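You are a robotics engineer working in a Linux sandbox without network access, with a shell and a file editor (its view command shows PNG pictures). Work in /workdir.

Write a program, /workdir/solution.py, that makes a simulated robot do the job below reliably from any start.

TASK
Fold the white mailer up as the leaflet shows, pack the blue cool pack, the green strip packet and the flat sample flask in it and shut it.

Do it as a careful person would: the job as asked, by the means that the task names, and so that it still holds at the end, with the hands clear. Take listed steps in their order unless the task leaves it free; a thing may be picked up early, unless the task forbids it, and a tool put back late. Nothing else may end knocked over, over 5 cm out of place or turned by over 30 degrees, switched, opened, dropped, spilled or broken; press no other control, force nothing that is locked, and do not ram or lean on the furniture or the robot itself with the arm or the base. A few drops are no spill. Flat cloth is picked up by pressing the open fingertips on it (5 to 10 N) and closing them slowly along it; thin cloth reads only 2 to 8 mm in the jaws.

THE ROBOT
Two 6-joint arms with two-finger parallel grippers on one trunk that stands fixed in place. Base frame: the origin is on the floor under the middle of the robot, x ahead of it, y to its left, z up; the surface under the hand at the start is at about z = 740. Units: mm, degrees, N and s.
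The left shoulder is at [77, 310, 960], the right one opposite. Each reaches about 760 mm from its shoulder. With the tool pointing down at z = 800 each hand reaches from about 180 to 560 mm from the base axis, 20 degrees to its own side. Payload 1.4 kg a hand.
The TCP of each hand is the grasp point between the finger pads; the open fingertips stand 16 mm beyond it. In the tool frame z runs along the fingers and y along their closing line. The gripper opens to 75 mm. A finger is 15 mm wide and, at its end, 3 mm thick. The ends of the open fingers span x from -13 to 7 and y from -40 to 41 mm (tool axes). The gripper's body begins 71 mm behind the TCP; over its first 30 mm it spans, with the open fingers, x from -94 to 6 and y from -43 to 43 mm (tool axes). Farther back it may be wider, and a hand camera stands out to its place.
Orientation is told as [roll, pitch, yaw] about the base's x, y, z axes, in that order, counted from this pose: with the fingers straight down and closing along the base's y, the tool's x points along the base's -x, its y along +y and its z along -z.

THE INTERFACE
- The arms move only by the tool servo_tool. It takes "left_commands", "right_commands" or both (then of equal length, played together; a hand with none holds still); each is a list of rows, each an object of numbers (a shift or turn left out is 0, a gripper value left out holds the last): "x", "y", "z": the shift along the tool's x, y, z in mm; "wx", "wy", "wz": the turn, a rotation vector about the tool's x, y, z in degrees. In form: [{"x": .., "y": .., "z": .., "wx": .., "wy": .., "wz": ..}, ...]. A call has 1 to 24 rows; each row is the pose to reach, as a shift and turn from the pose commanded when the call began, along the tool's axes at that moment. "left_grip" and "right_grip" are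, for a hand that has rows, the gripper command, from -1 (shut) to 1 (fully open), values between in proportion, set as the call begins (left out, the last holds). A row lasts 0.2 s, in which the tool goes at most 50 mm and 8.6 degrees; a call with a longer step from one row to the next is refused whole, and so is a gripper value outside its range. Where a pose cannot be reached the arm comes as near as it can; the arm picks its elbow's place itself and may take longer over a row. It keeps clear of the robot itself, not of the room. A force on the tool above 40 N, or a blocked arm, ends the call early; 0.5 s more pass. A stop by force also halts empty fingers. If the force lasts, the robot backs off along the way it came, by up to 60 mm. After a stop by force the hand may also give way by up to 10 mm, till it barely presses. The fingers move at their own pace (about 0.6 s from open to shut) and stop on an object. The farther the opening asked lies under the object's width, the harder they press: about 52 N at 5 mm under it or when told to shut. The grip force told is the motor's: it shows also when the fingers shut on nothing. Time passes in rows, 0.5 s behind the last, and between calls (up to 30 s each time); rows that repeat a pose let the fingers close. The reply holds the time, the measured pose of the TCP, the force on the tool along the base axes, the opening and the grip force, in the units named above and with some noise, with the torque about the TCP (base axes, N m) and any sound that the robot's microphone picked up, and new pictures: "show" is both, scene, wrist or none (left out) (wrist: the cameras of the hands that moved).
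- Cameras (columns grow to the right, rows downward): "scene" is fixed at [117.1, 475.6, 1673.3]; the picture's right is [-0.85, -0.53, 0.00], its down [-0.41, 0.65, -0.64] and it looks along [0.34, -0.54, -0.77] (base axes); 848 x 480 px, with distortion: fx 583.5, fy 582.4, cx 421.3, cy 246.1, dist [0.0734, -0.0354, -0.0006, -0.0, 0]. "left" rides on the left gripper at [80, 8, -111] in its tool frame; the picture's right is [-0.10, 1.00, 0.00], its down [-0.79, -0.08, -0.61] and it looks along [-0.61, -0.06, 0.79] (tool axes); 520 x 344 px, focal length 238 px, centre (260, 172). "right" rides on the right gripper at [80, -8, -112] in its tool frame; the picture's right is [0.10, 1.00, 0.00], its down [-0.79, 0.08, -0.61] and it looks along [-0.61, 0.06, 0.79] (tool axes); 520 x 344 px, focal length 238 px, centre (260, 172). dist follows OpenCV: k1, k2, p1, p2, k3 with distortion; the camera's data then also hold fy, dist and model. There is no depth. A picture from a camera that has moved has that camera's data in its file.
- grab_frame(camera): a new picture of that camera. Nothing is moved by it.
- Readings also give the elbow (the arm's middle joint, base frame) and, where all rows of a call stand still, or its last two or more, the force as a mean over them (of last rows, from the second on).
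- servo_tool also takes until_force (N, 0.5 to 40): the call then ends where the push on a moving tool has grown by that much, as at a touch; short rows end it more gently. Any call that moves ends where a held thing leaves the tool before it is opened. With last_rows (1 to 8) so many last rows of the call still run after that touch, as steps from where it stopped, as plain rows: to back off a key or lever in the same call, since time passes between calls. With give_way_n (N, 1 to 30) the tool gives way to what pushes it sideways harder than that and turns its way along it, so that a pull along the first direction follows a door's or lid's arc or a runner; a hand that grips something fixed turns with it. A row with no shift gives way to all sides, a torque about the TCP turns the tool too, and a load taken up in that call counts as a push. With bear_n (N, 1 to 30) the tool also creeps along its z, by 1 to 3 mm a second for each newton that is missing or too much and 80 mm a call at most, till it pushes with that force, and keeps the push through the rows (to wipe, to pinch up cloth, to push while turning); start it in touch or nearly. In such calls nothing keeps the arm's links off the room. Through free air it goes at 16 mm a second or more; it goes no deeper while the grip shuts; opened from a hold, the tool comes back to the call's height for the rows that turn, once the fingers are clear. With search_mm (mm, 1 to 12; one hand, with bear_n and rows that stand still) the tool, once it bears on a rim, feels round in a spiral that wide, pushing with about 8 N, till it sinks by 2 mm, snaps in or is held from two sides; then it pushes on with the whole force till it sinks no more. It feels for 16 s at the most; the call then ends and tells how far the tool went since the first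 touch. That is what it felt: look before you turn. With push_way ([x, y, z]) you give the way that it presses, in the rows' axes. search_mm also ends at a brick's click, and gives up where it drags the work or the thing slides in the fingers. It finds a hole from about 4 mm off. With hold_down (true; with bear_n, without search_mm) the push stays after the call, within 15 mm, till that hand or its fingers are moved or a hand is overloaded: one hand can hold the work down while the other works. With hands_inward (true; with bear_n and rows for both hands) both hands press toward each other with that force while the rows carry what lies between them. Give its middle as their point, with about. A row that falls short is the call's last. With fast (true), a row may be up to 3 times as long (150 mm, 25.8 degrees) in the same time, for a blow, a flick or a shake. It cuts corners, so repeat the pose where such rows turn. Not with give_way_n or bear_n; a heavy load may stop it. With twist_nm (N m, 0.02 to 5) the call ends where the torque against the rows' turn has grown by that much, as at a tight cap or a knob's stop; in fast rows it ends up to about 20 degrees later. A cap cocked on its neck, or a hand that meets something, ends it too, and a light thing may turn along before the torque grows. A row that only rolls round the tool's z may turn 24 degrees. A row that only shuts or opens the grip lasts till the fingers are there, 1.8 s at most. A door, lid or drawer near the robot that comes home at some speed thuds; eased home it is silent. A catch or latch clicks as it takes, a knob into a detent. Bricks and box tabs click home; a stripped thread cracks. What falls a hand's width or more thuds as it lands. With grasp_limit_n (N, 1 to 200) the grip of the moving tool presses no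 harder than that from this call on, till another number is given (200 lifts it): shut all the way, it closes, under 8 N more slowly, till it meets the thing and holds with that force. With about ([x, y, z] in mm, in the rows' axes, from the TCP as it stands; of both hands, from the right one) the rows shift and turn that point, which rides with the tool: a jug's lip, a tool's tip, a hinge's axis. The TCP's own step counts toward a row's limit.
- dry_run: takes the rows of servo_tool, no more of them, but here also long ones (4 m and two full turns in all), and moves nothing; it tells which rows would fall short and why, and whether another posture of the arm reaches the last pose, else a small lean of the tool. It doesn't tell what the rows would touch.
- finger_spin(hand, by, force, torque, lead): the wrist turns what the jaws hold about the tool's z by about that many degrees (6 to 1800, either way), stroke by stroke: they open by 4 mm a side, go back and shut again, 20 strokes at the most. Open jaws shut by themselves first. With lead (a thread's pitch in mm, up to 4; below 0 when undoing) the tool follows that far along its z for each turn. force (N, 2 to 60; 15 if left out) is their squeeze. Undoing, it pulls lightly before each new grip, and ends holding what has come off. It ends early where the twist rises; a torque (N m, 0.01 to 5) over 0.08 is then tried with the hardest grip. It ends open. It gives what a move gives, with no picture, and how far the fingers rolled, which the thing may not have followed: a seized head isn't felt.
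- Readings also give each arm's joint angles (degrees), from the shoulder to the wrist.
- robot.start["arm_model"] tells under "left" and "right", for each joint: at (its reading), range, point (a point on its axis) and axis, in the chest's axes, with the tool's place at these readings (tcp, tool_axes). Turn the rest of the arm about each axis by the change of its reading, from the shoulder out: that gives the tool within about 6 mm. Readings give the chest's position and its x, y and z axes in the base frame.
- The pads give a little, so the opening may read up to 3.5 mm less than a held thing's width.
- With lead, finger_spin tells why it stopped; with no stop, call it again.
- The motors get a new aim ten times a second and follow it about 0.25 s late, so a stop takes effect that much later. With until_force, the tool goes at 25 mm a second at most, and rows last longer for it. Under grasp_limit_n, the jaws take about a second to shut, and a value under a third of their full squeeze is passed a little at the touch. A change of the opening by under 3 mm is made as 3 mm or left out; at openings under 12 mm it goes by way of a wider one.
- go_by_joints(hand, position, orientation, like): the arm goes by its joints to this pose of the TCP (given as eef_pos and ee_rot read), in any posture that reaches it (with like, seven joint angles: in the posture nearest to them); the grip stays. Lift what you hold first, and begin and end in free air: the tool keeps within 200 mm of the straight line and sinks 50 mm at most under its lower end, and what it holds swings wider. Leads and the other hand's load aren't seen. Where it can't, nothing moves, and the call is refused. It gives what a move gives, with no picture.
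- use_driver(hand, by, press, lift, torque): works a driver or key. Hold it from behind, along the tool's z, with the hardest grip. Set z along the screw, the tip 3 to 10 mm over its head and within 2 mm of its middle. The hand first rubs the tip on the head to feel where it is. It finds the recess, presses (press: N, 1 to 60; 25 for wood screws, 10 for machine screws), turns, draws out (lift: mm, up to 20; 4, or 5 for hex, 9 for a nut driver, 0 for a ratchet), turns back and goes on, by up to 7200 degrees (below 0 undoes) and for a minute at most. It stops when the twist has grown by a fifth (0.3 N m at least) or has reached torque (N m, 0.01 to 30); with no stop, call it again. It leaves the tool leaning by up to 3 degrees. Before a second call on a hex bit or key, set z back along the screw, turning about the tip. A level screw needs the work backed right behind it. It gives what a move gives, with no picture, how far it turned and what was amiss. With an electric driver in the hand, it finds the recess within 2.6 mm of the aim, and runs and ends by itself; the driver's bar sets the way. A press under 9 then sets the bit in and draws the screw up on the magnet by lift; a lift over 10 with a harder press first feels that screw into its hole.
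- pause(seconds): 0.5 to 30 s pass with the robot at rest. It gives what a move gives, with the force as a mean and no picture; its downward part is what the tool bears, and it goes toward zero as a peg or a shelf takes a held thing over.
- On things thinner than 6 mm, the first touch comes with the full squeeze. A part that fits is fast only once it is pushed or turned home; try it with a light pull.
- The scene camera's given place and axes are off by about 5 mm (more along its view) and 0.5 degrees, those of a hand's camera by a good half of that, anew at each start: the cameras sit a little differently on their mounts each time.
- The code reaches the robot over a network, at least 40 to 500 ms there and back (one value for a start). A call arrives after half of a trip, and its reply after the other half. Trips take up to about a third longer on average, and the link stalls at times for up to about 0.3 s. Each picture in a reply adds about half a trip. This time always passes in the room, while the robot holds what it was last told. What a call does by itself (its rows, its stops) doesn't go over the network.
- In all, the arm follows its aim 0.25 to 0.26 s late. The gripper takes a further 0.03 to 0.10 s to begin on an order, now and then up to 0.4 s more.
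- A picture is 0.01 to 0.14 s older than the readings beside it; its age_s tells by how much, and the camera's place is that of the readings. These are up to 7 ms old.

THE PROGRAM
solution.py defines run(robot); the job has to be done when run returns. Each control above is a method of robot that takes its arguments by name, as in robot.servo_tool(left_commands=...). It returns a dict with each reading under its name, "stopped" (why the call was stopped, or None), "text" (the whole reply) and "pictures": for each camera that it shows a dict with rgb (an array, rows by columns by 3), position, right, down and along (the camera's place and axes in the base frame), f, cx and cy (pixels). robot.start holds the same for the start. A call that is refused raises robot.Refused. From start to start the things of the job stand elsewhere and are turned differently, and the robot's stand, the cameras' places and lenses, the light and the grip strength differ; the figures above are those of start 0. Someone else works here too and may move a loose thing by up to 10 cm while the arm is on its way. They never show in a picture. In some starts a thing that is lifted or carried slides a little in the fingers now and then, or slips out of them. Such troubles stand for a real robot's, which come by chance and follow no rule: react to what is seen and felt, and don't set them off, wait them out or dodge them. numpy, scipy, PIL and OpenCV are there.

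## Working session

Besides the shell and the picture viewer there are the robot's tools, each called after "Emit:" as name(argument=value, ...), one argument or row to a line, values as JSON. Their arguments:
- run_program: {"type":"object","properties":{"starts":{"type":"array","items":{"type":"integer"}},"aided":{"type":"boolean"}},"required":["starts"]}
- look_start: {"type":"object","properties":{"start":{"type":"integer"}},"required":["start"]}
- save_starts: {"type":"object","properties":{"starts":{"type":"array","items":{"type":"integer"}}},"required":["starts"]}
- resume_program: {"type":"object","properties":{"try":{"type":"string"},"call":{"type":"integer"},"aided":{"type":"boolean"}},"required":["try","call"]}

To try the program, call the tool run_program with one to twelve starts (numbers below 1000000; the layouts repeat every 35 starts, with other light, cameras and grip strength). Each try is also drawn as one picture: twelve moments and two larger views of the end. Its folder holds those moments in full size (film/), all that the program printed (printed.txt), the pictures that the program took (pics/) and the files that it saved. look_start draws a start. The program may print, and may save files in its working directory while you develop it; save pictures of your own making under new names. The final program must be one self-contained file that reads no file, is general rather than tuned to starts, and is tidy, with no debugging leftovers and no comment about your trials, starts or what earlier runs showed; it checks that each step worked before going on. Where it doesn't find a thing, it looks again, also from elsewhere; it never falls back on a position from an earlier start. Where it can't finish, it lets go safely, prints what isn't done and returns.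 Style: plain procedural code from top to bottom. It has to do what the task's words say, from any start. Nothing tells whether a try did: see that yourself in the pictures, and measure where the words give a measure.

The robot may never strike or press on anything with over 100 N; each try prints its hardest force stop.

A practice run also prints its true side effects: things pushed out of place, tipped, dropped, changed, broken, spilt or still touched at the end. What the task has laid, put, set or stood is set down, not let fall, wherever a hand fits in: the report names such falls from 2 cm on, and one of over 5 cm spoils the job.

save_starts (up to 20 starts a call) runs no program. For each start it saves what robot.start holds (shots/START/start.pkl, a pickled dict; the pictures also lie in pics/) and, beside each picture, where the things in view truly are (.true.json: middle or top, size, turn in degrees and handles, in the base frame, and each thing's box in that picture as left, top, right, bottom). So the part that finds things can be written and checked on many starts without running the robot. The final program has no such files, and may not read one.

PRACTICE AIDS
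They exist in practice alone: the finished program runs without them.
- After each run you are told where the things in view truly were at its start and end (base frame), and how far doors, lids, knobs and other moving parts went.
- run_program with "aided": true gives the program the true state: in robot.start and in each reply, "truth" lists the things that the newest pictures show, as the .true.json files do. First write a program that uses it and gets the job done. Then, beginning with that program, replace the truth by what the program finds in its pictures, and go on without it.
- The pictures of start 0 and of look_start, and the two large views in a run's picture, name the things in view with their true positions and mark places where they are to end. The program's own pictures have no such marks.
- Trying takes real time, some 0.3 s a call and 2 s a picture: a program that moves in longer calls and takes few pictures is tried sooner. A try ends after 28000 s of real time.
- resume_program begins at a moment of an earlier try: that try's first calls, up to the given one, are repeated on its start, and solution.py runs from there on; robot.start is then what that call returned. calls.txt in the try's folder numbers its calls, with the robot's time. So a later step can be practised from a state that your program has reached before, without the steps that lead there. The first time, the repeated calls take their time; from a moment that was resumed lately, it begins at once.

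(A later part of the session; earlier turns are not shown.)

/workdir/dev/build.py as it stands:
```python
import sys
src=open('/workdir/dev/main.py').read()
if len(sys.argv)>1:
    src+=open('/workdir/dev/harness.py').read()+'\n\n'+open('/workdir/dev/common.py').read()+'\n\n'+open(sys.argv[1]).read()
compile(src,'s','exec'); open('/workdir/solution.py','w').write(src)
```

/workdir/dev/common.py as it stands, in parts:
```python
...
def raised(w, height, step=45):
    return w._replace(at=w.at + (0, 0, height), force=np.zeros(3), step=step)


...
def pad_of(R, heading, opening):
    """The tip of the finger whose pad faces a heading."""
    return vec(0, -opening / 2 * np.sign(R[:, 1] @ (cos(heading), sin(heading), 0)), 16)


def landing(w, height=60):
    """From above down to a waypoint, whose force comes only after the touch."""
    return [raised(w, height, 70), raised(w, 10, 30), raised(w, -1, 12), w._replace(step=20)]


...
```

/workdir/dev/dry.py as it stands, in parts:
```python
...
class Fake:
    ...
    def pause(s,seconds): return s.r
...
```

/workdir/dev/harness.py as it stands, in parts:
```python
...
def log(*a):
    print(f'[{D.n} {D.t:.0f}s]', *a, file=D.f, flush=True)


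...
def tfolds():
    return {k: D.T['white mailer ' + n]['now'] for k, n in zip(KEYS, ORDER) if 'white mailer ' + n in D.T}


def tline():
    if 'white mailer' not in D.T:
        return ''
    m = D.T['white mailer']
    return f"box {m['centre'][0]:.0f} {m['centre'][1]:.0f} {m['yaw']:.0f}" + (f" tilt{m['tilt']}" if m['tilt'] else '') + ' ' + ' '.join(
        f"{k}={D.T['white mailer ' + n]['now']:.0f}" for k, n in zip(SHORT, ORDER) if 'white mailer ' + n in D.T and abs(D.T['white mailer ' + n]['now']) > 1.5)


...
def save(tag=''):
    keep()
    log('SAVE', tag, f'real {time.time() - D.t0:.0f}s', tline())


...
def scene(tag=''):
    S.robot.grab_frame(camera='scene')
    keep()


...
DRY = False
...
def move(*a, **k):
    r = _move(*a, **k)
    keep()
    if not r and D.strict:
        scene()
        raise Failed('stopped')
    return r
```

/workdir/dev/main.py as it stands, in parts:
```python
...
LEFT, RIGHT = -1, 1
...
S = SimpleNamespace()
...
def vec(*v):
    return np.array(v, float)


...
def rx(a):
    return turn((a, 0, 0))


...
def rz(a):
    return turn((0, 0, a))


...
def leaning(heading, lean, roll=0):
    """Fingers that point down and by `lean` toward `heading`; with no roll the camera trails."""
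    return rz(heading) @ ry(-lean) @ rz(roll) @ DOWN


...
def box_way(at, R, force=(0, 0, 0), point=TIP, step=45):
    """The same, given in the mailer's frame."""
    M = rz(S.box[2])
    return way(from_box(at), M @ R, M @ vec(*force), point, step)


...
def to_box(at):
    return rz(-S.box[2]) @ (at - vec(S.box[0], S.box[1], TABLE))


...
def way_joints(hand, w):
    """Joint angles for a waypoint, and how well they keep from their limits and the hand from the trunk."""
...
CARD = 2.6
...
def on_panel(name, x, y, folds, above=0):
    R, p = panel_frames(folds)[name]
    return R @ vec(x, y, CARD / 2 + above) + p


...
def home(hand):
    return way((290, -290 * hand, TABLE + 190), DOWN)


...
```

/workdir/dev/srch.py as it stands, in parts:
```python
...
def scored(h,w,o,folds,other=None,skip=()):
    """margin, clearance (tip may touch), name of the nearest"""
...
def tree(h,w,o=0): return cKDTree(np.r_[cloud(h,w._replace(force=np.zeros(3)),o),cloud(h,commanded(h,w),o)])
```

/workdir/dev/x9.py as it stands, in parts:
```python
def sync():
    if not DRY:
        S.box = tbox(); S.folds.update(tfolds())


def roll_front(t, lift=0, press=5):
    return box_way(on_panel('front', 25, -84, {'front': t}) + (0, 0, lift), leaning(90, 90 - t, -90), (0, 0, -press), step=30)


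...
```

```bash
cd /workdir/dev; cat x9.py; echo ------------; cat x8.py; echo -----------; sed -n 1,60p x7.py; echo ----------; cat x4.py | sed -n 1,50p
```

```text
def sync():
    if not DRY:
        S.box = tbox(); S.folds.update(tfolds())


def roll_front(t, lift=0, press=5):
    return box_way(on_panel('front', 25, -84, {'front': t}) + (0, 0, lift), leaning(90, 90 - t, -90), (0, 0, -press), step=30)


def push_front(t, force=0):
    R = leaning(90, np.interp(t, (100, 140), (0, 25)), -90)
    at = on_panel('front', 25, -54 - np.interp(t, (110, 150), (42, 50)), {'front': t}, -2)
    return box_way(at, R, rx(-t) @ vec(0, -.3 * (t < 130), 1) * force, pad_of(R, 90, 45), 25)


def sweep_back(t):
    T = (3, 45, 70, 90, 105, 120, 160)
    r = np.interp(t, T, (190, 190, 180, 130, 90, 58, 55))
    x = np.interp(t, T, (-60, -60, -55, -45, -35, -30, -30))
    R = leaning(np.interp(t, T, (0, 0, -10, -30, -42, -50, -50)), np.interp(t, T, (55, 50, 45, 45, 48, 50, 45)), 90)
    at = on_panel('back', x, 54 + r, {'back': t}, -np.interp(t, (30, 90), (22, 5)))
    return box_way(at, R, rx(t) @ vec(0, 0, np.interp(t, (3, 15, 120, 135), (0, 290, 300, 550)) / r), step=30)


def pinch_way(hand, force=0):
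    return box_way((hand * 35, -56, 35), leaning(90 + 90 * hand, 35, 0), (0, 0, -force))


def pinch_front(hand):
    w = pinch_way(hand)
    move({hand: [raised(w, 80, 70), raised(w, 40), w._replace(step=25)]}, {hand: 50})
    move({}, {hand: 0})


def let_go(hand):
    move({hand: [raised(S.aim[hand], 0)]}, {hand: 50}, dwell=1)
    move({hand: [raised(S.aim[hand], 70)]})


def ear_way(name, side, e):
    folds = {**S.folds, (name, side): e}
    y = 84 if name == 'back ear' else -84
    R = leaning(90 + side * 60, 60, -side * 90) if y > 0 else leaning(90 + side * 65, 45, -side * 120)
    return box_way(on_panel((name, side), side * 131, y, folds, -7), R, step=25)


def fold_ears(side):
    for name, y in (('back ear', 100), ('front ear', -95)):
        R = rz(-S.box[2]) @ ear_way(name, side, 0).R
        move({side: [box_way((side * 200, y * .8, 110), R, step=70), box_way((side * 165, y, 45), R), ear_way(name, side, -50)]}, {side: 0})
        sweep(side, (name, side), lambda e: ear_way(name, side, e), (-50, -15, 20, 55, 85, 115), 6)
        scene()
        w = ear_way(name, side, 80)
        move({side: [raised(w, 0), raised(w._replace(at=w.at - w.R[:, 2] * 90), 20)]})
        if not DRY: S.folds.update(tfolds())


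def side_way(side, u, z, lean, cone, opening=0, force=(0, 0), y=0, step=25):
    R = ry(side * lean) @ leaning(90, cone, 0)
    return box_way((side * u, y, z), R, (side * force[0], 0, force[1]), pad_of(R, 90 + 90 * side, -opening), step)


def run(robot):
    setup(robot, ('030_start27', 70))
    sync()
    w = S.aim[LEFT]
    move({LEFT: [w._replace(at=w.at - w.R[:, 2] * 55), box_way((-150, 0, 110), leaning(0, 30, 30))]})
    under = box_way((-60, 244, 22), leaning(0, 55, 90))
    beside = box_way((-135, 244, 30), leaning(0, 55, 90))
    w = roll_front(87, 0, 0)
    move({LEFT: [raised(beside, 70, 70), beside], RIGHT: [raised(w, 70, 70), w]}, {LEFT: 0, RIGHT: 45})
    move({}, {RIGHT: 0})
    move({RIGHT: [roll_front(63, 5, 0), roll_front(40, 12, 0)]})
    scene()
    move({LEFT: [under]})
    move({RIGHT: [roll_front(83, 0, 0)]})
    hold = box_way((-5, -7, CARD), leaning(90, 18, -90), (0, 0, -13))
    move({RIGHT: [raised(S.aim[RIGHT], 0), raised(S.aim[RIGHT], 60)]}, {RIGHT: 40})
    move({RIGHT: [box_way((-5, -20, 85), leaning(90, 14, -90), step=70), box_way((-5, -10, 40), leaning(90, 14, -90)), *landing(hold)[1:]]}, {RIGHT: 0})
    save('under')
    if not DRY and tfolds()['back'] < 2: return
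    for ts in ((20, 30, 45, 58, 70, 80, 90), (100, 110, 120)):
        move({LEFT: [sweep_back(t) for t in ts]})
    move({LEFT: [sweep_back(t) for t in (130, 140)], RIGHT: [pushing(hold, 0, 3, -13)]})
    sweep(LEFT, 'back', sweep_back, (140, 146, 146), 16)
    scene()
    S.robot.pause(seconds=12)
    move({LEFT: [sweep_back(130)] + [raised(sweep_back(t), 0) for t in (115, 95, 75)] + [box_way((-220, 130, 120), leaning(0, 35, 90))], RIGHT: [hold]})
    move({RIGHT: [raised(hold, 0), box_way((-5, -25, 90), leaning(90, 14, -90))]})
    move({LEFT: [box_way((-220, -40, 120), leaning(0, 30, 0), step=70)], RIGHT: [home(RIGHT)]})
    scene()
    save('back2')
    if not DRY and min(tfolds()['front'], tfolds()['back']) < 70: return
    sync()
    pinch_front(LEFT)
    ways = []
    for S.box in poses_between(S.box, vec(410, 0, -90), 5):
        ways.append(pinch_way(LEFT))
    move({LEFT: ways + [pinch_way(LEFT, 8)]})
    scene()
    sync()
    save('turned')
    fold_ears(RIGHT)
    save('right ears')
    let_go(LEFT)
    sync()
    move({LEFT: [box_way((-200, 0, 130), leaning(0, 35, 0))]})
    pinch_front(RIGHT)
    move({RIGHT: [raised(S.aim[RIGHT], 0), pinch_way(RIGHT, 8)]})
    sync()
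    fold_ears(LEFT)
    scene()
    save('left ears')
    side = LEFT
    held = S.aim[RIGHT]
    move({RIGHT: [raised(held, 0), raised(held, 25, 15)], LEFT: [side_way(side, 255, 60, 55, 5, y=-25, step=70), side_way(side, 250, 5, 55, 5, y=-25)]})
    scene()
    move({LEFT: [side_way(side, 203, 5, 55, 5, y=-25, step=15)]})
    move({RIGHT: [raised(held, 0, 15), held]})
    sweep(side, ('outer', side), lambda o: side_way(side, 98 + 100 * cos(o) + 4 * sin(o), 100 * sin(o), 55 - o / 12, 5 + o / 6, y=-25 + o / 4), (3, 20, 40, 60, 78, 93), 5)
    scene()
    save('up')
    sweep(side, ('outer', side), lambda a: side_way(side, 93 - 42 * sin(a), 66 + 42 * cos(a), 45, 22), (5, 25, 45, 65), 7)
    scene()
    save('over')
    move({LEFT: [side_way(side, 55, 84, 45, 25, 62, step=45)._replace(force=felt_force(side))]}, {LEFT: 62}, dwell=1)
    for a in ((51, 68, 27, 30, 56), (57, 45, 13, 32, 45), (72, 30, 4, 32, 29), (88, 26, 0, 32, 12)):
        move({LEFT: [side_way(side, *a, (-2, -2))]}, {LEFT: a[4]})
        scene()
    move({LEFT: [side_way(side, 90, 26, 0, 32, 8, (-3, -8))]}, {LEFT: 0})
    save('squeezed')
    move({LEFT: [side_way(side, 80, 26, 0, 32, 30)]}, {LEFT: 30})
    move({LEFT: [raised(S.aim[LEFT], 90)]})
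    scene()
    save('rolled')
------------
def sync():
    if not DRY:
        S.box = tbox(); S.folds.update(tfolds())


def roll(t, press=5):
    return box_way(on_panel('front', -25, -84, {'front': t}), rx(90 - t) @ leaning(0, 20, 0), (0, 0, -press), step=40)


def run(robot):
    setup(robot, ('029_start27', 44))
    R = leaning(90, 40, -90)
    move({RIGHT: [box_way(on_panel('front', 25, -84, {'front': t}), leaning(90, 90 - t, -90)) for t in (75, 50)], LEFT: [S.aim[LEFT], raised(S.aim[LEFT], 0), raised(S.aim[LEFT], 80)]})
    w = S.aim[RIGHT]
    move({RIGHT: [w._replace(at=w.at - w.R[:, 2] * 50), home(RIGHT)]}, {RIGHT: 40})
    sync()
    w = roll(60, 0)
    move({LEFT: [raised(roll(90), 90), w._replace(at=w.at - w.R[:, 2] * 55), w]}, {LEFT: 50})
    rest = 60
    for top, wait in ((135, 0), (135, 12), (147, 0), (147, 8), (160, 0)):
        move({LEFT: [roll(rest)]}, {LEFT: 0}, dwell=1)
        move({LEFT: [roll(t, np.interp(t, (130, 155), (5, 11))) for t in np.linspace(rest, top, 7)[1:]]})
        if wait:
            S.robot.pause(seconds=wait); log('waited', tline())
        rest = 70
        move({LEFT: [roll(t, 2) for t in np.linspace(top, 95, 5)[1:]]})
        move({LEFT: [roll(75, 0)]}, {LEFT: 45}, dwell=1)
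    scene()
    save('front2')
-----------
def sync():
    if not DRY:
        S.box = tbox(); S.folds.update(tfolds())


def roll_front(t, lift=0, press=5):
    return box_way(on_panel('front', 25, -84, {'front': t}) + (0, 0, lift), leaning(90, 90 - t, -90), (0, 0, -press), step=30)


def push_front(t, force=0):
    R = leaning(90, np.interp(t, (100, 140), (0, 25)), -90)
    at = on_panel('front', 25, -54 - np.interp(t, (110, 150), (42, 50)), {'front': t}, -2)
    return box_way(at, R, rx(-t) @ vec(0, -.3 * (t < 130), 1) * force, pad_of(R, 90, 45), 25)


def sweep_back(t):
    T = (3, 45, 70, 90, 105, 120, 160)
    r = np.interp(t, T, (190, 190, 180, 130, 90, 58, 55))
    x = np.interp(t, T, (-60, -60, -55, -45, -35, -30, -30))
    R = leaning(np.interp(t, T, (0, 0, -10, -30, -40, -45, -45)), np.interp(t, T, (55, 50, 45, 42, 40, 40, 40)), 90)
    at = on_panel('back', x, 54 + r, {'back': t}, -np.interp(t, (30, 90), (22, 5)))
    return box_way(at, R, rx(t) @ vec(0, 0, np.interp(t, (3, 15, 120, 135), (0, 290, 300, 550)) / r), step=30)


def pinch_way(hand, force=0):
    return box_way((hand * 35, -56, 35), leaning(90 + 90 * hand, 35, 0), (0, 0, -force))


def pinch_front(hand):
    w = pinch_way(hand)
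    move({hand: [raised(w, 80, 70), raised(w, 40), w._replace(step=25)]}, {hand: 50})
    move({}, {hand: 0})


def let_go(hand):
    move({hand: [raised(S.aim[hand], 0)]}, {hand: 50}, dwell=1)
    move({hand: [raised(S.aim[hand], 70)]})


def ear_way(name, side, e):
    folds = {**S.folds, (name, side): e}
    y = 84 if name == 'back ear' else -84
    R = leaning(90 + side * 60, 60, -side * 90) if y > 0 else leaning(90 + side * 65, 45, -side * 120)
    return box_way(on_panel((name, side), side * 131, y, folds, -7), R, step=25)


def fold_ears(side):
    for name, y in (('back ear', 100), ('front ear', -95)):
        R = rz(-S.box[2]) @ ear_way(name, side, 0).R
        move({side: [box_way((side * 200, y * .8, 110), R, step=70), box_way((side * 165, y, 45), R), ear_way(name, side, -50)]}, {side: 0})
        sweep(side, (name, side), lambda e: ear_way(name, side, e), (-50, -15, 20, 55, 85, 115), 6)
        scene()
        w = ear_way(name, side, 80)
        move({side: [raised(w, 0), raised(w._replace(at=w.at - w.R[:, 2] * 90), 20)]})
        if not DRY: S.folds.update(tfolds())


def side_way(side, u, z, lean, cone, opening=0, force=(0, 0), y=0, step=25):
    R = ry(side * lean) @ leaning(90, cone, 0)
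    return box_way((side * u, y, z), R, (side * force[0], 0, force[1]), pad_of(R, 90 + 90 * side, -opening), step)
----------
def pad_of(R, heading, opening):
    """The tip of the finger whose pad faces a heading."""
    return vec(0, -opening / 2 * np.sign(R[:, 1] @ (cos(heading), sin(heading), 0)), 16)


def landing(w, height=60):
    """From above down to a waypoint, whose force comes only after the touch."""
    return [raised(w, height, 70), raised(w, 10, 30), raised(w, -1, 12), w._replace(step=20)]


def prise(hand, name, x, y, heading, roll, top, squeeze=9, press=17):
    """Lifts a flat panel: one fingertip stands behind its hinge, the other grips its edge, and the hand tips over."""
    axis, inward = vec(*PANELS[name].axis, 0), vec(cos(heading), sin(heading), 0)
    R = leaning(heading, 3, roll)
    foot = vec(x, y, CARD) + inward * 69
    move({hand: landing(box_way(foot, R, (0, 0, -press), pad_of(R, heading + 180, 75)))}, {hand: 75})
    move({}, {hand: 0}, grasp_limit_n=squeeze)
    heel = pad_of(R, heading + 180, width(hand))
    for ts in ((5, 10), (15,), (20,), (25,), (top,)):
        move({hand: [box_way(foot, turn(axis * t) @ R, (0, 0, -press), heel, step=12) for t in ts]})
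    move({hand: [raised(S.aim[hand], 0), raised(S.aim[hand], 60)]}, {hand: 75}, grasp_limit_n=200)


def sweep_back(t, rs):
    T = (3, 45, 70, 90, 110, 125, 155)
    r = np.interp(t, T, (190, 190, *rs, 55))
    x = np.interp(t, T, (-60, -60, -55, -50, -40, -30, -30))
    R = leaning(np.interp(t, T, (0, 0, -10, -25, -30, -30, -30)), np.interp(t, T, (55, 50, 45, 40, 35, 30, 30)), 90)
    at = on_panel('back', x, 54 + r, {'back': t}, -np.interp(t, (30, 90), (22, 6)))
    return box_way(at, R, rx(t) @ vec(0, 0, np.interp(t, (3, 15, 150), (0, 290, 400)) / r), step=30)


def sweep_front(t):
    at = on_panel('front', 15, -54 - np.interp(t, (20, 60), (54, 50)), {'front': t}, -4)
    return box_way(at, leaning(100, np.interp(t, (20, 90, 150), (52, 50, 35)), -90), rx(-t) @ vec(0, 0, np.interp(t, (20, 45, 150), (0, 5.5, 7.5))), step=15)


def run(robot):
    setup(robot)
    D.verbose = False
    survey()
    S.edge = 230
    move({h: [home(h)] for h in NAME})
    slide_to(vec(415, 5, -42), list(PANELS))
    if DRY: S.box = vec(415, 5, -42)
    save('slid')
    D.verbose = True
    rs = [(185, 150, 110, 80), (190, 190, 150, 100)][START // 35 % 2]
    move({RIGHT: [home(RIGHT)]})
    prise(LEFT, 'front', -30, -117, 90, -90, 32, *[(12, 20), (15, 22)][START // 35 % 2])
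```

```bash
cd /workdir/dev; cat geo.py; echo ------------; cat srch.py; echo -----------; cat mont.py tr.py; echo; cat ../runs/032_start27/log.txt; cat ../runs/033_start27/log.txt
```

```text
from main import *
from scipy.spatial import cKDTree
np.set_printoptions(precision=1,suppress=True,linewidth=170)
def boxpts(lo,hi,d=7):
    g=[np.linspace(a,b,max(2,int((b-a)/d)+1)) for a,b in zip(lo,hi)]
    P=np.stack(np.meshgrid(*g,indexing='ij'),-1).reshape(-1,3)
    return P[(np.isclose(P,lo)|np.isclose(P,hi)).any(1)]
def cyl(a,b,r,d=9):
    a,b=vec(*a),vec(*b); z=unit(b-a); x=unit(np.cross(z,(.3,.5,.8))); y=np.cross(z,x)
    return np.array([a+(b-a)*t+r*(x*cos(k)+y*sin(k)) for t in np.linspace(0,1,int(np.linalg.norm(b-a)/d)+2) for k in np.arange(0,360,20)])
def finger(s,w):
    P=[]
    for z in np.r_[np.arange(16,-50,-3),-51,-56,-60]:
        xf=np.interp(-z,[-16,-8,28,42,50,60],[-8,-14,-45,-70,-94,-94]); t=np.interp(-z,[-16,12,52],[2,5.6,23])
        for x in np.linspace(7,xf,int((7-xf)/4)+2):
            for y in ((0,t) if xf<x<7 and z>-59 else np.linspace(0,t,int(t/4)+2)): P.append((x,s*(w/2+y),z))
    return np.array(P)
_H={}
def toolpts(w):
    w=round(w)
    if w not in _H: _H[w]={'f+':finger(1,w),'f-':finger(-1,w),'body':np.r_[boxpts((-88,-43,-101),(8,43,-68)),cyl((-44,0,-100),(-44,0,-195),31),boxpts((-95,-22,-125),(-75,22,-95))],
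      'cam':np.r_[boxpts((-14,-6,-128),(78,6,-116)),boxpts((70,-22,-138),(104,22,-104))]}
    return _H[w]
def handpts(hand,w,opening):
    p=w.at-w.R@w.point; q,m=joints(hand,p,w.R); _,_,pts,ax=chain(hand,q)
    D={k:v@w.R.T+p for k,v in toolpts(opening).items()}
    up=-hand*ax[4]
    D['wrist']=np.r_[cyl(pts[4]+up*30,pts[4]+up*85,32),cyl(pts[3]-ax[3]*35,pts[3]+ax[3]*35,35)]
    D['arm']=np.r_[cyl(pts[2],pts[3],36,15),cyl(pts[1],pts[2],36,20)]
    return D,q,m
def polydist(P,poly):
    a=poly; e=np.roll(poly,-1,0)-a; d=P[:,None,:2]-a
    t=np.clip((d*e).sum(-1)/(e*e).sum(-1),0,1); dd=np.linalg.norm(d-t[...,None]*e,axis=-1).min(1)
    c=((a[:,1]>P[:,None,1])!=(a[:,1]+e[:,1]>P[:,None,1]))&(d[...,0]<e[:,0]*d[...,1]/(e[:,1]+1e-12))
    return np.where(c.sum(1)%2==1,0,dd)
def nm(k): return k if isinstance(k,str) else 'LR'[k[1]>0]+k[0].replace(' ','')
def check(hands,folds,tag='',near=12,quiet=False):
    """hands: {hand:(way,opening)}"""
    F=panel_frames(folds); out=tag; clouds={}; worst=99
    for h,(w,o) in hands.items():
        D,q,m=handpts(h,w,o); clouds[h]=np.concatenate(list(D.values())); worst=min(worst,m)
        out+=f' | {"LR"[h>0]} m={m:.0f}'+(f' q={np.round(q).astype(int)}' if m<6 else '')
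        for part,P in D.items():
            if P[:,2].min()-TABLE<near and part[0]!='f': out+=f' {part}/table={P[:,2].min()-TABLE:.0f}'
            if part!='arm':
                d=np.linalg.norm(np.maximum(0,np.c_[P[:,0]-160,np.abs(P[:,2]-821)-41]),axis=1).min()
                if d<25: out+=f' {part}/plank={d:.0f}'
            B=(P-vec(S.box[0],S.box[1],TABLE))@rz(S.box[2])
            for k,(R,p) in F.items():
                L=(B-p)@R; L=L[np.abs(L[:,2]-1.3)<near+2]
                if not len(L) or (part[0]=='f' and abs(R[2,2]-1)<1e-3 and abs(p[2])<.1): continue
                d=np.hypot(polydist(L,PANELS[k].outline),np.maximum(0,np.abs(L[:,2]-1.3)-1.3)).min()
                if d<near: out+=f' {part}/{nm(k)}={d:.0f}'
    if len(clouds)==2:
        d=cKDTree(clouds[1]).query(clouds[-1])[0].min(); out+=f' | hands={d:.0f}'
    if not quiet: print(out)
    return worst
def draw(hands,folds,views=((0,90),(0,15)),size=330,scale=.62,centre=(0,20,60)):
    ims=[]; F=panel_frames(folds)
    for az,el in views:
        V=np.array([[cos(az),sin(az),0],[-sin(az)*sin(el),cos(az)*sin(el),cos(el)],[sin(az)*cos(el),-cos(az)*cos(el),sin(el)]])
        im=np.full((size,size,3),255,np.uint8); pr=lambda P:(((P-vec(*centre))@V.T)[:,:2]*(scale,-scale)+size/2).astype(np.int32)
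        for h,(w,o) in hands.items():
            for part,P in handpts(h,w,o)[0].items():
                col={'f':(0,0,200) if h<0 else (200,0,0),'c':(0,160,0)}.get(part[0],(170,170,170))
                for u,v in pr((P-vec(S.box[0],S.box[1],TABLE))@rz(S.box[2])):
                    if 0<=u<size and 0<=v<size: im[v,u]=col
        for k,(R,p) in F.items():
            o=PANELS[k].outline; cv2.polylines(im,[pr(np.c_[o,np.full(len(o),1.3)]@R.T+p)],True,(0,0,0),1)
        ims.append(im)
    return np.concatenate(ims,0)
def clear(h,w,o,foldlist,other=None):
    """(joint margin, clearance to folded panels/table/plank, distance to other cloud)"""
    D,q,m=handpts(h,w,o); c=99
    if m<-5: return m,0,0
    P=np.concatenate([v for k,v in D.items()]); B=(P-vec(S.box[0],S.box[1],TABLE))@rz(S.box[2])
    c=min(c,min(v[:,2].min() for k,v in D.items() if k[0]!='f')-TABLE)
    N=np.concatenate([v for k,v in D.items() if k!='arm']); c=min(c,np.linalg.norm(np.maximum(0,np.c_[N[:,0]-160,np.abs(N[:,2]-821)-41]),axis=1).min())
    for folds in foldlist:
        for k,(R,p) in panel_frames(folds).items():
            if k in folds.get('skip',()) or (abs(R[2,2]-1)<1e-3 and abs(p[2])<.1): continue
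            L=(B-p)@R; o_=PANELS[k].outline; L=L[(np.abs(L[:,2]-1.3)<min(c,40)+2)&(L[:,:2]>o_.min(0)-c).all(1)&(L[:,:2]<o_.max(0)+c).all(1)]
            if len(L): c=min(c,np.hypot(polydist(L,o_),np.maximum(0,np.abs(L[:,2]-1.3)-1.3)).min())
    return m,c,(cKDTree(other).query(P[::3])[0].min() if other is not None else 99)
def cloud(h,w,o): return np.concatenate(list(handpts(h,w,o)[0].values()))
def tilt(ax,ay,roll):
    """fingers down, tip leading by ax toward +X and ay toward +Y; camera toward the heading `roll`"""
    return attitude((np.tan(np.radians(ax)),np.tan(np.radians(ay)),-1),(cos(roll),sin(roll),0))
def commanded(h,w):
    q=way_joints(h,w)[0]; points,axes=chain(h,q)[2:]
    q=q+np.degrees(np.cross(axes,(w.at-points)/1000)@w.force/STIFFNESS)
    p,R=chain(h,q)[:2]
    return way(p,R,point=(0,0,0))
------------
from geo import *
import itertools
S.box=vec(415,5,-42)
def scored(h,w,o,folds,other=None,skip=()):
    """margin, clearance (tip may touch), name of the nearest"""
    q,m=way_joints(h,w); m=min(m,84-q[3]+3)
    if m<0: return m,0,'reach'
    D=handpts(h,w,o)[0]; P=np.concatenate([v[::2] if k[0]=='f' else v[::3] for k,v in D.items()])
    bonus=np.maximum(0,15-.3*np.linalg.norm(P-w.at,axis=1))
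    B=(P-vec(S.box[0],S.box[1],TABLE))@rz(S.box[2]); best=(min(40,(B[:,2]+bonus).min()),'table')
    for k,(R,p) in panel_frames(folds).items():
        if k in skip or (abs(R[2,2]-1)<1e-3 and abs(p[2])<.1): continue
        L=(B-p)@R; o_=PANELS[k].outline; c=best[0]; n=(np.abs(L[:,2]-1.3)<c+2)&(L[:,:2]>o_.min(0)-c).all(1)&(L[:,:2]<o_.max(0)+c).all(1)
        if n.any(): best=min(best,((np.hypot(polydist(L[n],o_),np.maximum(0,np.abs(L[n,2]-1.3)-1.3))+bonus[n]).min(),nm(k)))
    if other is not None: best=min(best,(other.query(P,distance_upper_bound=60)[0].min()-15,'hand'))
    return m,best[0],best[1]
def search(h,steps,o=0,H=range(-90,91,15),Ln=(0,15,30,45,60),Ro=range(-180,180,30),top=6,other=None,point=TIP):
    """steps: (tip, folds); one attitude for all"""
    out=[]
    for hd,ln,ro in itertools.product(H,Ln,Ro):
        if ln==0 and hd!=H[0]: continue
        ws=[box_way(t,leaning(hd,ln,ro),point=point) for t,f in steps]
        if min(way_joints(h,w)[1] for w in ws)<3: continue
        r=[]
        for w,(t,f) in zip(ws,steps):
            r.append(scored(h,w,o,f,other))
            if len(out)>=top and min(r[-1][0]*2,r[-1][1])<out[top-1][0]: break
        else:
            out.append((min(min(m*2,c) for m,c,n in r),(hd,ln,ro),' '.join(f'{m:.0f}/{c:.0f}{n}' for m,c,n in r))); out.sort(reverse=True)
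    for x in out[:top]: print(f'  {x[0]:.0f}',x[1],x[2])
def show(h,items,o=0,other=None):
    print(' '.join('%.0f/%.0f%s'%scored(h,w,o,f,other) for w,f in items))
def tree(h,w,o=0): return cKDTree(np.r_[cloud(h,w._replace(force=np.zeros(3)),o),cloud(h,commanded(h,w),o)])
-----------
import sys, cv2, numpy as np
def mont(files, cols, out, scale=1.0, labels=None, crop=None):
    ims=[]
    for i,f in enumerate(files):
        im=cv2.imread(f) if isinstance(f,str) else f.copy()
        if crop: im=im[crop[1]:crop[3],crop[0]:crop[2]]
        im=cv2.resize(im,None,fx=scale,fy=scale,interpolation=cv2.INTER_AREA if scale<1 else cv2.INTER_CUBIC)
        if labels: cv2.putText(im,str(labels[i]),(4,18),0,0.6,(0,0,255),2)
        ims.append(im)
    h=max(i.shape[0] for i in ims); w=max(i.shape[1] for i in ims)
    rows=(len(ims)+cols-1)//cols
    M=np.zeros((rows*h,cols*w,3),np.uint8)
    for i,im in enumerate(ims):
        M[(i//cols)*h:(i//cols)*h+im.shape[0],(i%cols)*w:(i%cols)*w+im.shape[1]]=im
    cv2.imwrite(out,M)
import json,pickle,numpy as np
def truth(i):
    T={}
    for c in ('scene','left','right'):
        for t in json.load(open(f'/workdir/shots/{i}/pics/000_{c}.true.json'))['things']:
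            T.setdefault(t['name'],t)
    return T
def start(i): return pickle.load(open(f'/workdir/shots/{i}/start.pkl','rb'))

[71 115s] L aim[-150    0  110] tip[-148    2  109] f[-1  0  1] w45 | box 403 -9 -47 F=87 lfe=-8 rfe=-8
[72 117s] L aim[-135  244   30] tip[-137  244   30] f[1 0 0] w0 R aim[ 25 -56  31] tip[ 22 -55  31] f[0 0 0] w45 | box 403 -9 -47 F=87 lfe=-8 rfe=-8
[73 118s] R aim[ 25 -56  31] tip[ 23 -56  29] f[0 0 1] w2 | box 402 -12 -48 F=86 lfe=-8 rfe=-8
[74 119s] R aim[ 25 -77  33] tip[ 25 -83  27] f[0 1 0] w2 | box 400 -21 -49 tilt8 F=49 lfe=-8 rfe=-8
[76 120s] L aim[-60 244  22] tip[-59 246  25] f[0 0 0] w0 | box 403 -23 -50 tilt8 F=50 lfe=-8 rfe=-8
[77 122s] R aim[ 25 -58  31] tip[ 29 -56  32] f[-1  0  0] w2 | box 410 -18 -50 tilt8 F=90 lfe=-6 rfe=-6
[78 123s] R aim[ 25 -58  91] tip[ 26 -57  90] f[0 0 0] w40 | box 410 -18 -50 tilt8 F=87 lfe=-6 rfe=-6
[79 125s] R aim[-5 -7  3] tip[ -5 -10   0] f[  0   0 -13] w0 | box 411 -18 -50 F=86 B=9 Lid=6 lfe=-6 rfe=-6
[79 125s] SAVE under real 40s box 411 -18 -50 F=86 B=9 Lid=6 lfe=-6 rfe=-6
[80 128s] L aim[-45  59 131] tip[-46  54 132] f[ 0 -1  0] w0 | box 412 -18 -51 F=85 B=91 Lid=8 lfe=-6 rfe=-6
[81 130s] L aim[-30  29  54] tip[-25  40  58] f[ 0 -6 -4] w0 | box 412 -18 -51 F=85 B=108 Lid=-15 lfe=-6 rfe=-6
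[82 131s] L aim[-30  14  41] tip[-27  14  41] f[-1 -6 -7] w0 R aim[-5 -7  3] tip[-5 -8  0] f[  0   3 -12] w0 | box 412 -18 -51 F=85 B=136 Lid=-55 Tk=-2 lfe=-6 lbe=-3 rfe=-6 rbe=-3
[84 132s] L aim[-30  13  40] tip[-27  14  38] f[-1 -4 -9] w0 | box 412 -18 -51 F=85 B=138 Lid=-57 Tk=-2 lfe=-6 lbe=-6 rfe=-6 rbe=-6
[85 134s] R aim[  20 -170   90] tip[  22 -169   88] f[ 0 -1  2] w0 | box 389 -32 -41 F=76 B=135 Lid=-26 lfe=-6 rfe=-6
[86 134s] L aim[-30  10  37] tip[-39   2  25] f[-1  0 -4] w0 | box 389 -32 -41 F=76 B=136 Lid=-26 lfe=-6 rfe=-6
[87 135s] L aim[-30  10  37] tip[-39   6  26] f[ 0  1 -2] w0 | box 389 -32 -41 F=76 B=132 Lid=-26 lfe=-6 rfe=-6
[90 149s] L aim[-220  100  150] tip[-218   98  148] f[-1  0  1] w0 | box 367 -54 -31 F=76 B=70 Lid=-23 lfe=-6 rfe=-6
[91 151s] L aim[-220  -40  120] tip[-221  -39  117] f[-1  0  2] w0 R aim[ 128 -274  190] tip[ 126 -277  189] f[0 0 0] w0 | box 367 -54 -31 F=76 B=70 Lid=-23 lfe=-6 rfe=-6
[92 151s] SAVE back2 real 114s box 367 -54 -31 F=76 B=70 Lid=-23 lfe=-6 rfe=-6
[71 115s] L aim[-150    0  110] tip[-148    2  109] f[-1  0  1] w45 | box 403 -9 -47 F=87 lfe=-8 rfe=-8
[72 117s] L aim[-135  244   30] tip[-137  244   30] f[1 0 0] w0 R aim[ 25 -56  31] tip[ 22 -55  31] f[0 0 0] w45 | box 403 -9 -47 F=87 lfe=-8 rfe=-8
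[73 118s] R aim[ 25 -56  31] tip[ 23 -56  29] f[0 0 1] w2 | box 402 -12 -48 F=86 lfe=-8 rfe=-8
[74 120s] R aim[ 25 -77  33] tip[ 24 -82  27] f[0 1 0] w2 | box 399 -19 -49 tilt8 F=49 lfe=-8 rfe=-8
[76 120s] L aim[-60 244  22] tip[-61 246  25] f[ 1  0 -1] w0 | box 402 -22 -50 tilt9 F=50 lfe=-8 rfe=-8
[77 122s] R aim[ 25 -58  31] tip[ 29 -56  32] f[-1  0  0] w2 | box 409 -18 -50 tilt8 F=90 lfe=-6 rfe=-6
[78 123s] R aim[ 25 -58  91] tip[ 25 -56  91] f[0 0 0] w40 | box 409 -18 -50 tilt8 F=87 lfe=-6 rfe=-6
[79 125s] R aim[-5 -7  3] tip[ -7 -10   0] f[  0   0 -12] w0 | box 410 -17 -50 F=86 B=9 Lid=6 lfe=-6 rfe=-6
[79 125s] SAVE under real 35s box 410 -17 -50 F=86 B=9 Lid=6 lfe=-6 rfe=-6
[80 128s] L aim[-45  59 131] tip[-45  53 132] f[ 0 -1  0] w0 | box 411 -18 -52 F=86 B=91 Lid=8 lfe=-6 rfe=-6
[81 130s] L aim[-30  29  54] tip[-24  42  55] f[-1 -6 -3] w0 | box 411 -18 -52 F=86 B=107 Lid=-15 lfe=-6 rfe=-6
[82 131s] L aim[-30  14  41] tip[-18  48  26] f[ -2 -11  -4] w0 R aim[-5 -7  3] tip[-6 -8  0] f[  0   3 -12] w0 | box 411 -18 -52 F=86 B=106 Lid=-12 lfe=-6 rfe=-6
[83 131s] L aim[-30  10  37] tip[-25  31  22] f[ -4 -13  -2] w0 | box 399 -27 -45 F=86 B=102 Lid=-11 lfe=-6 rfe=-6
[84 132s] L aim[-30  10  37] tip[-42   6  22] f[ -3 -12   1] w0 | box 387 -41 -35 F=86 B=99 Lid=-10 lfe=-6 rfe=-6
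[87 148s] L aim[-220  130  120] tip[-218  129  121] f[-1  0  0] w0 R aim[-5 -7  3] tip[ -5 -26   0] f[ -1   4 -16] w0 | box 386 -43 -34 F=86 B=50 lfe=-6 rfe=-6
[88 149s] R aim[ -5 -25  90] tip[ -4 -21  91] f[ 0 -1  0] w0 | box 387 -42 -34 F=86 B=50 lfe=-6 rfe=-6
[89 151s] L aim[-220  -40  120] tip[-220  -39  118] f[-1  0  1] w0 R aim[ 128 -274  190] tip[ 127 -277  188] f[0 0 1] w0 | box 387 -42 -34 F=86 B=50 lfe=-6 rfe=-6
[90 151s] SAVE back2 real 123s box 387 -42 -34 F=86 B=50 lfe=-6 rfe=-6
```

View /workdir/start0/pics/000_scene.png

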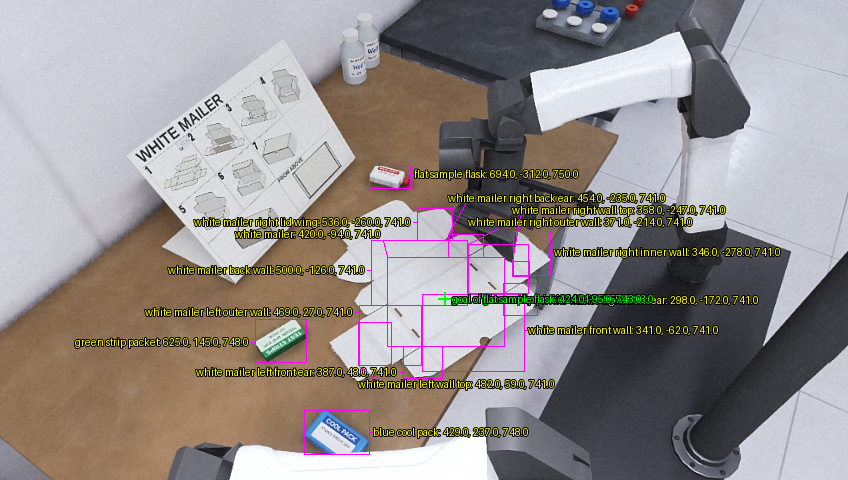

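```bash
cd /workdir/dev; cat > g8.py <<'E'
from srch import *
hold=lambda: box_way((-5,-7,CARD),leaning(90,18,-90),(0,0,-13))
for box in ((411,-18,-50),(430,0,-42),(440,0,-30),(450,0,-60)):
    S.box=vec(*box); T=tree(RIGHT,hold())
    print(box)
    for phi in (35,45,55):
        for roll in (0,180):
            print(phi,roll,end='  ')
            out=[]
            for t in (30,45,70,90,110,130,147):
                f={'front':87,'back':t,'skip':()}
                w=box_way(on_panel('back',-45,195,f),rx(t-90)@leaning(0,phi,roll))
                out.append('%.0f/%.0f%s'%scored(LEFT,w,3,f,T if t<=90 else None,skip=('lid','flap',('wing',-1))))
            print(' '.join(out))
E
python g8.py
```

```text
(411, -18, -50)
35 0  -9/0reach 19/40table 53/40table 45/31hand 27/40table 12/40table 3/24front
35 180  -17/0reach -28/0reach -39/0reach -43/0reach -46/0reach -46/0reach -44/0reach
45 0  18/40table 29/40table 51/40table 43/40table 28/40table 15/40table 8/23front
45 180  -35/0reach -41/0reach -45/0reach -44/0reach -42/0reach -37/0reach -28/0reach
55 0  17/40table 27/40table 48/40table 42/39hand 30/40table 20/40table 4/23front
55 180  -60/0reach -59/0reach -53/0reach -47/0reach -40/0reach -29/0reach -16/0reach
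(430, 0, -42)
35 0  8/40table 33/40table 57/40table 43/40hand 27/40table 14/40table 6/24front
35 180  -25/0reach -36/0reach -45/0reach -49/0reach -52/0reach -54/0reach -54/0reach
45 0  19/40table 31/40table 55/40table 41/40table 28/40table 17/40table 9/23front
45 180  -47/0reach -50/0reach -51/0reach -50/0reach -48/0reach -43/0reach -35/0reach
55 0  19/40table 30/40table 50/40table 40/39hand 29/40table 20/40table 4/23front
55 180  -48/0reach -56/0reach -59/0reach -52/0reach -45/0reach -34/0reach -21/0reach
(440, 0, -30)
35 0  22/40table 36/40table 48/40table 36/40table 24/40table 14/40table 8/24front
35 180  -51/0reach -56/0reach -61/0reach -59/0reach -56/0reach -51/0reach -43/0reach
45 0  22/40table 36/40table 43/40table 33/40table 23/40table 15/40table 9/23front
45 180  -49/0reach -54/0reach -58/0reach -60/0reach -61/0reach -61/0reach -58/0reach
55 0  26/40table 38/40table 40/40table 32/39hand 24/40table 17/40table 4/23front
55 180  -28/0reach -40/0reach -53/0reach -60/0reach -57/0reach -48/0reach -36/0reach
(450, 0, -60)
35 0  -61/0reach -31/0reach 21/40table 58/23hand 49/40table 32/40table 12/24front
35 180  -27/0reach -10/0reach -21/0reach -26/0reach -27/0reach -25/0reach -17/0reach
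45 0  -42/0reach -11/0reach 40/40table 62/37hand 49/40table 34/40table 9/23front
45 180  -14/0reach -19/0reach -26/0reach -28/0reach -26/0reach -19/0reach -9/0reach
55 0  -15/0reach 13/40table 39/40table 56/39hand 40/40table 28/40table 4/23front
55 180  -29/0reach -34/0reach -35/0reach -31/0reach -26/0reach -16/0reach -9/0reach
```

```bash
cd /workdir/dev; python - <<'E'
s=open('x9.py').read()
a=s.index('def push_front'); b=s.index('def pinch_way')
s=s[:a]+'''def fork(t):
    T = (0, 25, 50, 75)
    R = leaning(np.interp(t, T, (-15, -25, -40, -45)), np.interp(t, T, (55, 68, 85, 90)), 90)
    at = on_panel('back', np.interp(t, T, (-60, -60, -55, -50)), np.interp(t, T, (244, 240, 220, 200)), {'back': t}, np.interp(t, T, (20, -12, -4, -2)))
    return box_way(at, rx(t) @ R, rx(t) @ vec(0, 0, np.interp(t, (0, 20), (0, 1.5))), pad_of(R, 180, -75) * (1, -1, 1), step=35)


def roll_back(t, press=0):
    return box_way(on_panel('back', -50, 200, {'back': t}), rx(t - 90) @ leaning(0, 45, 0), (0, 0, -press), step=35)


'''+s[b:]
a=s.index("    under = box_way"); b=s.index("    if not DRY and min(tfolds()['front']")
s=s[:a]+'''    under = fork(0)
    beside = under._replace(at=under.at + rz(S.box[2]) @ vec(-72, 20, 8))
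    w = roll_front(87, 0, 0)
    move({LEFT: [raised(beside, 70, 70), beside], RIGHT: [raised(w, 70, 70), w]}, {LEFT: 75, RIGHT: 45})
    move({}, {RIGHT: 0})
    move({RIGHT: [roll_front(63, 5, 0), roll_front(40, 12, 0)]})
    move({LEFT: [under]})
    scene()
    move({RIGHT: [roll_front(83, 0, 0)]})
    hold = box_way((-5, -7, CARD), leaning(90, 18, -90), (0, 0, -13))
    move({RIGHT: [raised(S.aim[RIGHT], 0), raised(S.aim[RIGHT], 60)]}, {RIGHT: 40})
    move({RIGHT: [box_way((-5, -20, 85), leaning(90, 14, -90), step=70), box_way((-5, -10, 40), leaning(90, 14, -90)), *landing(hold)[1:]]}, {RIGHT: 0})
    save('under')
    if not DRY and tfolds()['back'] < 2: return
    sync()
    move({LEFT: [fork(t) for t in (15, 25, 38, 50)]})
    move({LEFT: [fork(t) for t in (62, 75)] + [roll_back(90)]})
    scene()
    move({}, {LEFT: 0})
    move({LEFT: [roll_back(93, 5)]})
    move({RIGHT: [raised(hold, 0), box_way((-5, -15, 60), leaning(90, 18, -90)), box_way((60, -90, 150), leaning(90, 25, -90)), home(RIGHT)]})
    save('pinched')
    for ts in ((100, 108, 116), (124, 132), (139, 145)):
        move({LEFT: [roll_back(t, np.interp(t, (100, 145), (8, 6))) for t in ts]})
    scene()
    S.robot.pause(seconds=12)
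    log('waited', tline())
    move({LEFT: [roll_back(t, 2) for t in (135, 120, 105, 90)]})
    move({}, {LEFT: 50})
    w = S.aim[LEFT]
    move({LEFT: [raised(w._replace(at=w.at - w.R[:, 2] * 110), 0), box_way((-220, -40, 120), leaning(0, 30, 0), step=70)]})
    scene()
    save('back2')
'''+s[b:]
open('x10.py','w').write(s)
E
cat > g9.py <<'E'
from srch import *
exec(open('common.py').read()); DRY=True
exec(open('x10.py').read())
S.box=vec(411,-18,-50)
for t in (0,15,25,38,50,62,75):
    w=fork(t); print(t,to_box(w.at),w.point,to_box(w.at+w.R@(w.point*(1,-1,1)-w.point)),way_joints(LEFT,w), scored(LEFT,w,75,{'front':87,'back':max(t,8)}))
E
python g9.py; python build.py x10.py && python dry.py
```

```text
0 [-60.  244.   21.3] [  0.  -37.5  16. ] [-101.6  255.1  -40.1] (array([-7.1, 64. , 83. ,  9.3, 38.8, 29.4]), np.float64(36.78216731904615)) (np.float64(36.78216731904615), np.float64(-40.13640332167438), 'table')
15 [-60.  235.   50.6] [  0.  -37.5  16. ] [-92.  264.1 -10.6] (array([-6.4, 57.7, 88.6,  3.8, 37.2, 19.3]), np.float64(35.18302853455938)) (np.float64(35.18302853455938), np.float64(-12.317702171931614), 'table')
25 [-60.  227.6  69. ] [  0.  -37.5  16. ] [-85.5 267.8  11. ] (array([-5.7, 54. , 90. ,  4.4, 36.4, 11. ]), np.float64(34.370130610163365)) (np.float64(34.370130610163365), np.float64(3.9606886326704043), 'flap')
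38 [-57.4 197.2 103.2] [  0.  -37.5  16. ] [-71.8 249.5  51.4] (array([-2.7, 47.9, 89.6, 13.8, 35.1, -3. ]), np.float64(33.0906350737722)) (np.float64(33.0906350737722), np.float64(0.8270819892912957), 'flap')
50 [-55.  163.8 125.9] [  0.  -37.5  16. ] [-60.  223.7  81.1] (array([  1.3,  43.4,  87.5,  25. ,  36.8, -15.3]), np.float64(34.77472348935091)) (np.float64(34.77472348935091), np.float64(0.0), 'flap')
62 [-52.6 130.1 138. ] [  0.  -37.5  16. ] [-55.1 197.3 104.8] (array([  6.6,  33.5,  96.9,  20.3,  45. , -17.4]), np.float64(42.95946274979827)) (np.float64(42.95946274979827), np.float64(0.0), 'flap')
75 [-50.   93.7 141.8] [  0.  -37.5  16. ] [-50.  166.2 122.4] (array([ 13.7,  24.9, 105.2,  15.9,  55.5, -19.2]), np.float64(53.538612666030986)) (np.float64(53.538612666030986), np.float64(0.0), 'flap')
call 85 {} gap (23, 3, 'body')
call 87 {'left': (2, 2, array([ 69.,  23., 131., -13., 131., -12.]))} gap (999,)
call 88 {'left': (-3, 2, array([ 76.,  35., 126., -20., 144., -16.]))} gap (999,)
call 91 {'left': (0, 1, array([ 73.,  29., 128., -17., 140., -14.]))} gap (999,)
sim time 100.3 calls 164
```

```bash
cd /workdir/dev; python - <<'E'
s=open('x10.py').read()
s=s.replace("pad_of(R, 180, -75) * (1, -1, 1)","(0, 37.5, 16)")
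s=s.replace('''    under = fork(0)
    beside = under._replace(at=under.at + rz(S.box[2]) @ vec(-72, 20, 8))
    w = roll_front(87, 0, 0)
''','''    w = roll_front(87, 0, 0)
    S.box = vec(450, 0, -47)
    under = fork(0)
    beside = under._replace(at=under.at + rz(S.box[2]) @ vec(-72, 20, 8))
''').replace("move({LEFT: [raised(beside, 70, 70), beside], RIGHT: [raised(w, 70, 70), w]}","move({LEFT: [raised(beside, 70, 70)], RIGHT: [raised(w, 70, 70), w]}").replace("move({RIGHT: [roll_front(63, 5, 0), roll_front(40, 12, 0)]})","move({RIGHT: [roll_front(87, 0, 0), roll_front(63, 5, 0), roll_front(40, 12, 0)], LEFT: [beside]})").replace("box_way((-5, -15, 60), leaning(90, 18, -90)), box_way((60, -90, 150), leaning(90, 25, -90))","box_way((5, -15, 60), leaning(90, 18, -90)), box_way((70, -90, 150), leaning(90, 25, -90))")
open('x10.py','w').write(s)
E
python g9.py; python build.py x10.py && python dry.py
```

```text
0 [-60.  244.   21.3] [ 0.  37.5 16. ] [-18.4 232.9  82.7] (array([-2.3, 57. , 81. , 13. , 40.9, 36.1]), np.float64(38.92737960047948)) (np.float64(38.92737960047948), np.float64(5.214695343322792), 'flap')
15 [-60.  235.   50.6] [ 0.  37.5 16. ] [-28.  205.9 111.9] (array([-1.1, 47.8, 92.4,  4.3, 40.1, 26.5]), np.float64(38.0607886017675)) (np.float64(38.0607886017675), np.float64(10.66913685361613), 'flap')
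25 [-60.  227.6  69. ] [ 0.  37.5 16. ] [-34.5 187.5 127. ] (array([-0.1, 42.7, 97. ,  2.7, 39.5, 18.5]), np.float64(37.54510931186618)) (np.float64(37.54510931186618), np.float64(6.853829383292569), 'flap')
38 [-57.4 197.2 103.2] [ 0.  37.5 16. ] [-43.  145.  155.1] (array([ 3. , 35.3, 99.9,  9.6, 38.1,  5.2]), np.float64(36.13853738857827)) (np.float64(36.13853738857827), np.float64(0.8270819892912691), 'flap')
50 [-55.  163.8 125.9] [ 0.  37.5 16. ] [-50.  103.8 170.7] (array([ 7.2, 30.1, 99.9, 19.2, 39.5, -6.7]), np.float64(37.5327710663701)) (np.float64(37.5327710663701), np.float64(0.0), 'flap')
62 [-52.6 130.1 138. ] [ 0.  37.5 16. ] [-50.1  62.9 171.1] (array([ 14.1,  21.5, 108.1,  15.2,  49. ,  -8.7]), np.float64(46.98603918535657)) (np.float64(46.98603918535657), np.float64(0.0), 'flap')
75 [-50.   93.7 141.8] [ 0.  37.5 16. ] [-50.   21.3 161.2] (array([ 23.1,  14.9, 115. ,  11.3,  61.1, -10.4]), np.float64(45.457027357858614)) (np.float64(45.457027357858614), np.float64(0.6999999999999329), 'flap')
call 85 {} gap (23, 3, 'body')
sim time 100.49999999999999 calls 164
```

Emit:
resume_program(
  try="030_start27",
  call=70,
  aided=true,
)

```text
start 27: the program ran to its end; ended at 223 s after 94 calls; force stops 0; side effects: kit box front is still touched; picture: runs/034_start27/film.png
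truly, at the start (base frame, mm): white mailer middle [361.0, 37.0, 741.0], turned -91.0 degrees; blue cool pack middle [421.0, 439.0, 748.0], turned 39.0 degrees; white mailer inside top [365.0, 37.0, 743.0], turned -91.0 degrees; green strip packet middle [592.0, 240.0, 748.0], turned -155.0 degrees; flat sample flask middle [461.0, -242.0, 750.0], turned 96.0 degrees; white mailer left inner wall middle [364.0, 236.0, 741.0], turned to 0.0 degrees (shut 90.0, open 0.0); white mailer right outer wall middle [359.0, -93.0, 741.0], turned to -0.0 degrees (shut 90.0, open 0.0); white mailer right front ear middle [275.0, -80.0, 741.0], turned to -0.0 degrees (shut 90.0, open 0.0); white mailer right wall top middle [359.0, -128.0, 741.0], turned to 0.0 degrees (shut 90.0, open 0.0); white mailer left wall top middle [363.0, 202.0, 741.0], turned to 0.0 degrees (shut 90.0, open 0.0); white mailer right inner wall middle [358.0, -162.0, 741.0], turned to 0.0 degrees (shut 90.0, open 0.0); white mailer left outer wall middle [363.0, 167.0, 741.0], turned to -0.0 degrees (shut 90.0, open 0.0); white mailer right back ear middle [443.0, -83.0, 741.0], turned to 0.0 degrees (shut 90.0, open 0.0); white mailer front wall middle [276.0, 38.0, 741.0], turned to 0.0 degrees (shut 90.0, open 0.0); white mailer left front ear middle [278.0, 157.0, 741.0], turned to -0.0 degrees (shut 90.0, open 0.0); white mailer left back ear middle [447.0, 155.0, 741.0], turned to 0.0 degrees (shut 90.0, open 0.0)
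truly, at the end (base frame, mm): white mailer middle [411.0, -18.0, 741.0], turned -95.0 degrees; blue cool pack middle [421.0, 439.0, 748.0], turned 39.0 degrees; white mailer inside top [415.0, -18.0, 743.0], turned -95.0 degrees; green strip packet middle [585.0, 261.0, 748.0], turned 176.0 degrees; flat sample flask middle [423.0, -282.0, 750.0], turned 139.0 degrees; white mailer front wall middle [358.0, -13.0, 773.0], turned to 91.0 degrees (shut 90.0, open 0.0); white mailer right front ear middle [365.0, -126.0, 771.0], turned to 47.0 degrees (shut 90.0, open 0.0); white mailer left lid wing middle [501.0, 85.0, 854.0], turned to 0.2 degrees (shut 90.0, open 0.0); white mailer left front ear middle [384.0, 97.0, 771.0], turned to 44.2 degrees (shut 90.0, open 0.0); white mailer right outer wall middle [400.0, -147.0, 743.0], turned to 3.0 degrees (shut 90.0, open 0.0); white mailer right back ear middle [445.0, -133.0, 775.0], turned to 45.6 degrees (shut 90.0, open 0.0); white mailer left back ear middle [477.0, 95.0, 772.0], turned to 13.7 degrees (shut 90.0, open 0.0); white mailer back wall middle [472.0, -23.0, 772.0], turned to 77.1 degrees (shut 90.0, open 0.0); white mailer left outer wall middle [423.0, 112.0, 742.0], turned to 0.0 degrees (shut 90.0, open 0.0); white mailer lid middle [491.0, -25.0, 854.0], turned to -0.8 degrees (shut 90.0, open 0.0); white mailer left wall top middle [426.0, 146.0, 743.0], turned to 29.3 degrees (shut 90.0, open 0.0)
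truly, parts that move: white mailer left inner wall turns from 90 (shut) to 0 (open) degrees: 0 at the start, -0.8 to 14.2 on the way, -0.8 at the end; white mailer right outer wall turns from 90 (shut) to 0 (open) degrees: -0 at the start, -0 to 3.1 on the way, 3 at the end; white mailer right front ear turns from 90 (shut) to 0 (open) degrees: -0 at the start, -8.4 to 96.8 on the way, 47 at the end; white mailer right wall top turns from 90 (shut) to 0 (open) degrees: 0 at the start, 0 to 0 on the way, -0 at the end; white mailer left wall top turns from 90 (shut) to 0 (open) degrees: 0 at the start, 0 to 56 on the way, 29.3 at the end; white mailer right inner wall turns from 90 (shut) to 0 (open) degrees: 0 at the start, 0 to 0 on the way, 0 at the end; white mailer left outer wall turns from 90 (shut) to 0 (open) degrees: -0 at the start, -0 to 4.8 on the way, 0 at the end; white mailer right back ear turns from 90 (shut) to 0 (open) degrees: 0 at the start, -1.1 to 94.4 on the way, 45.6 at the end
```

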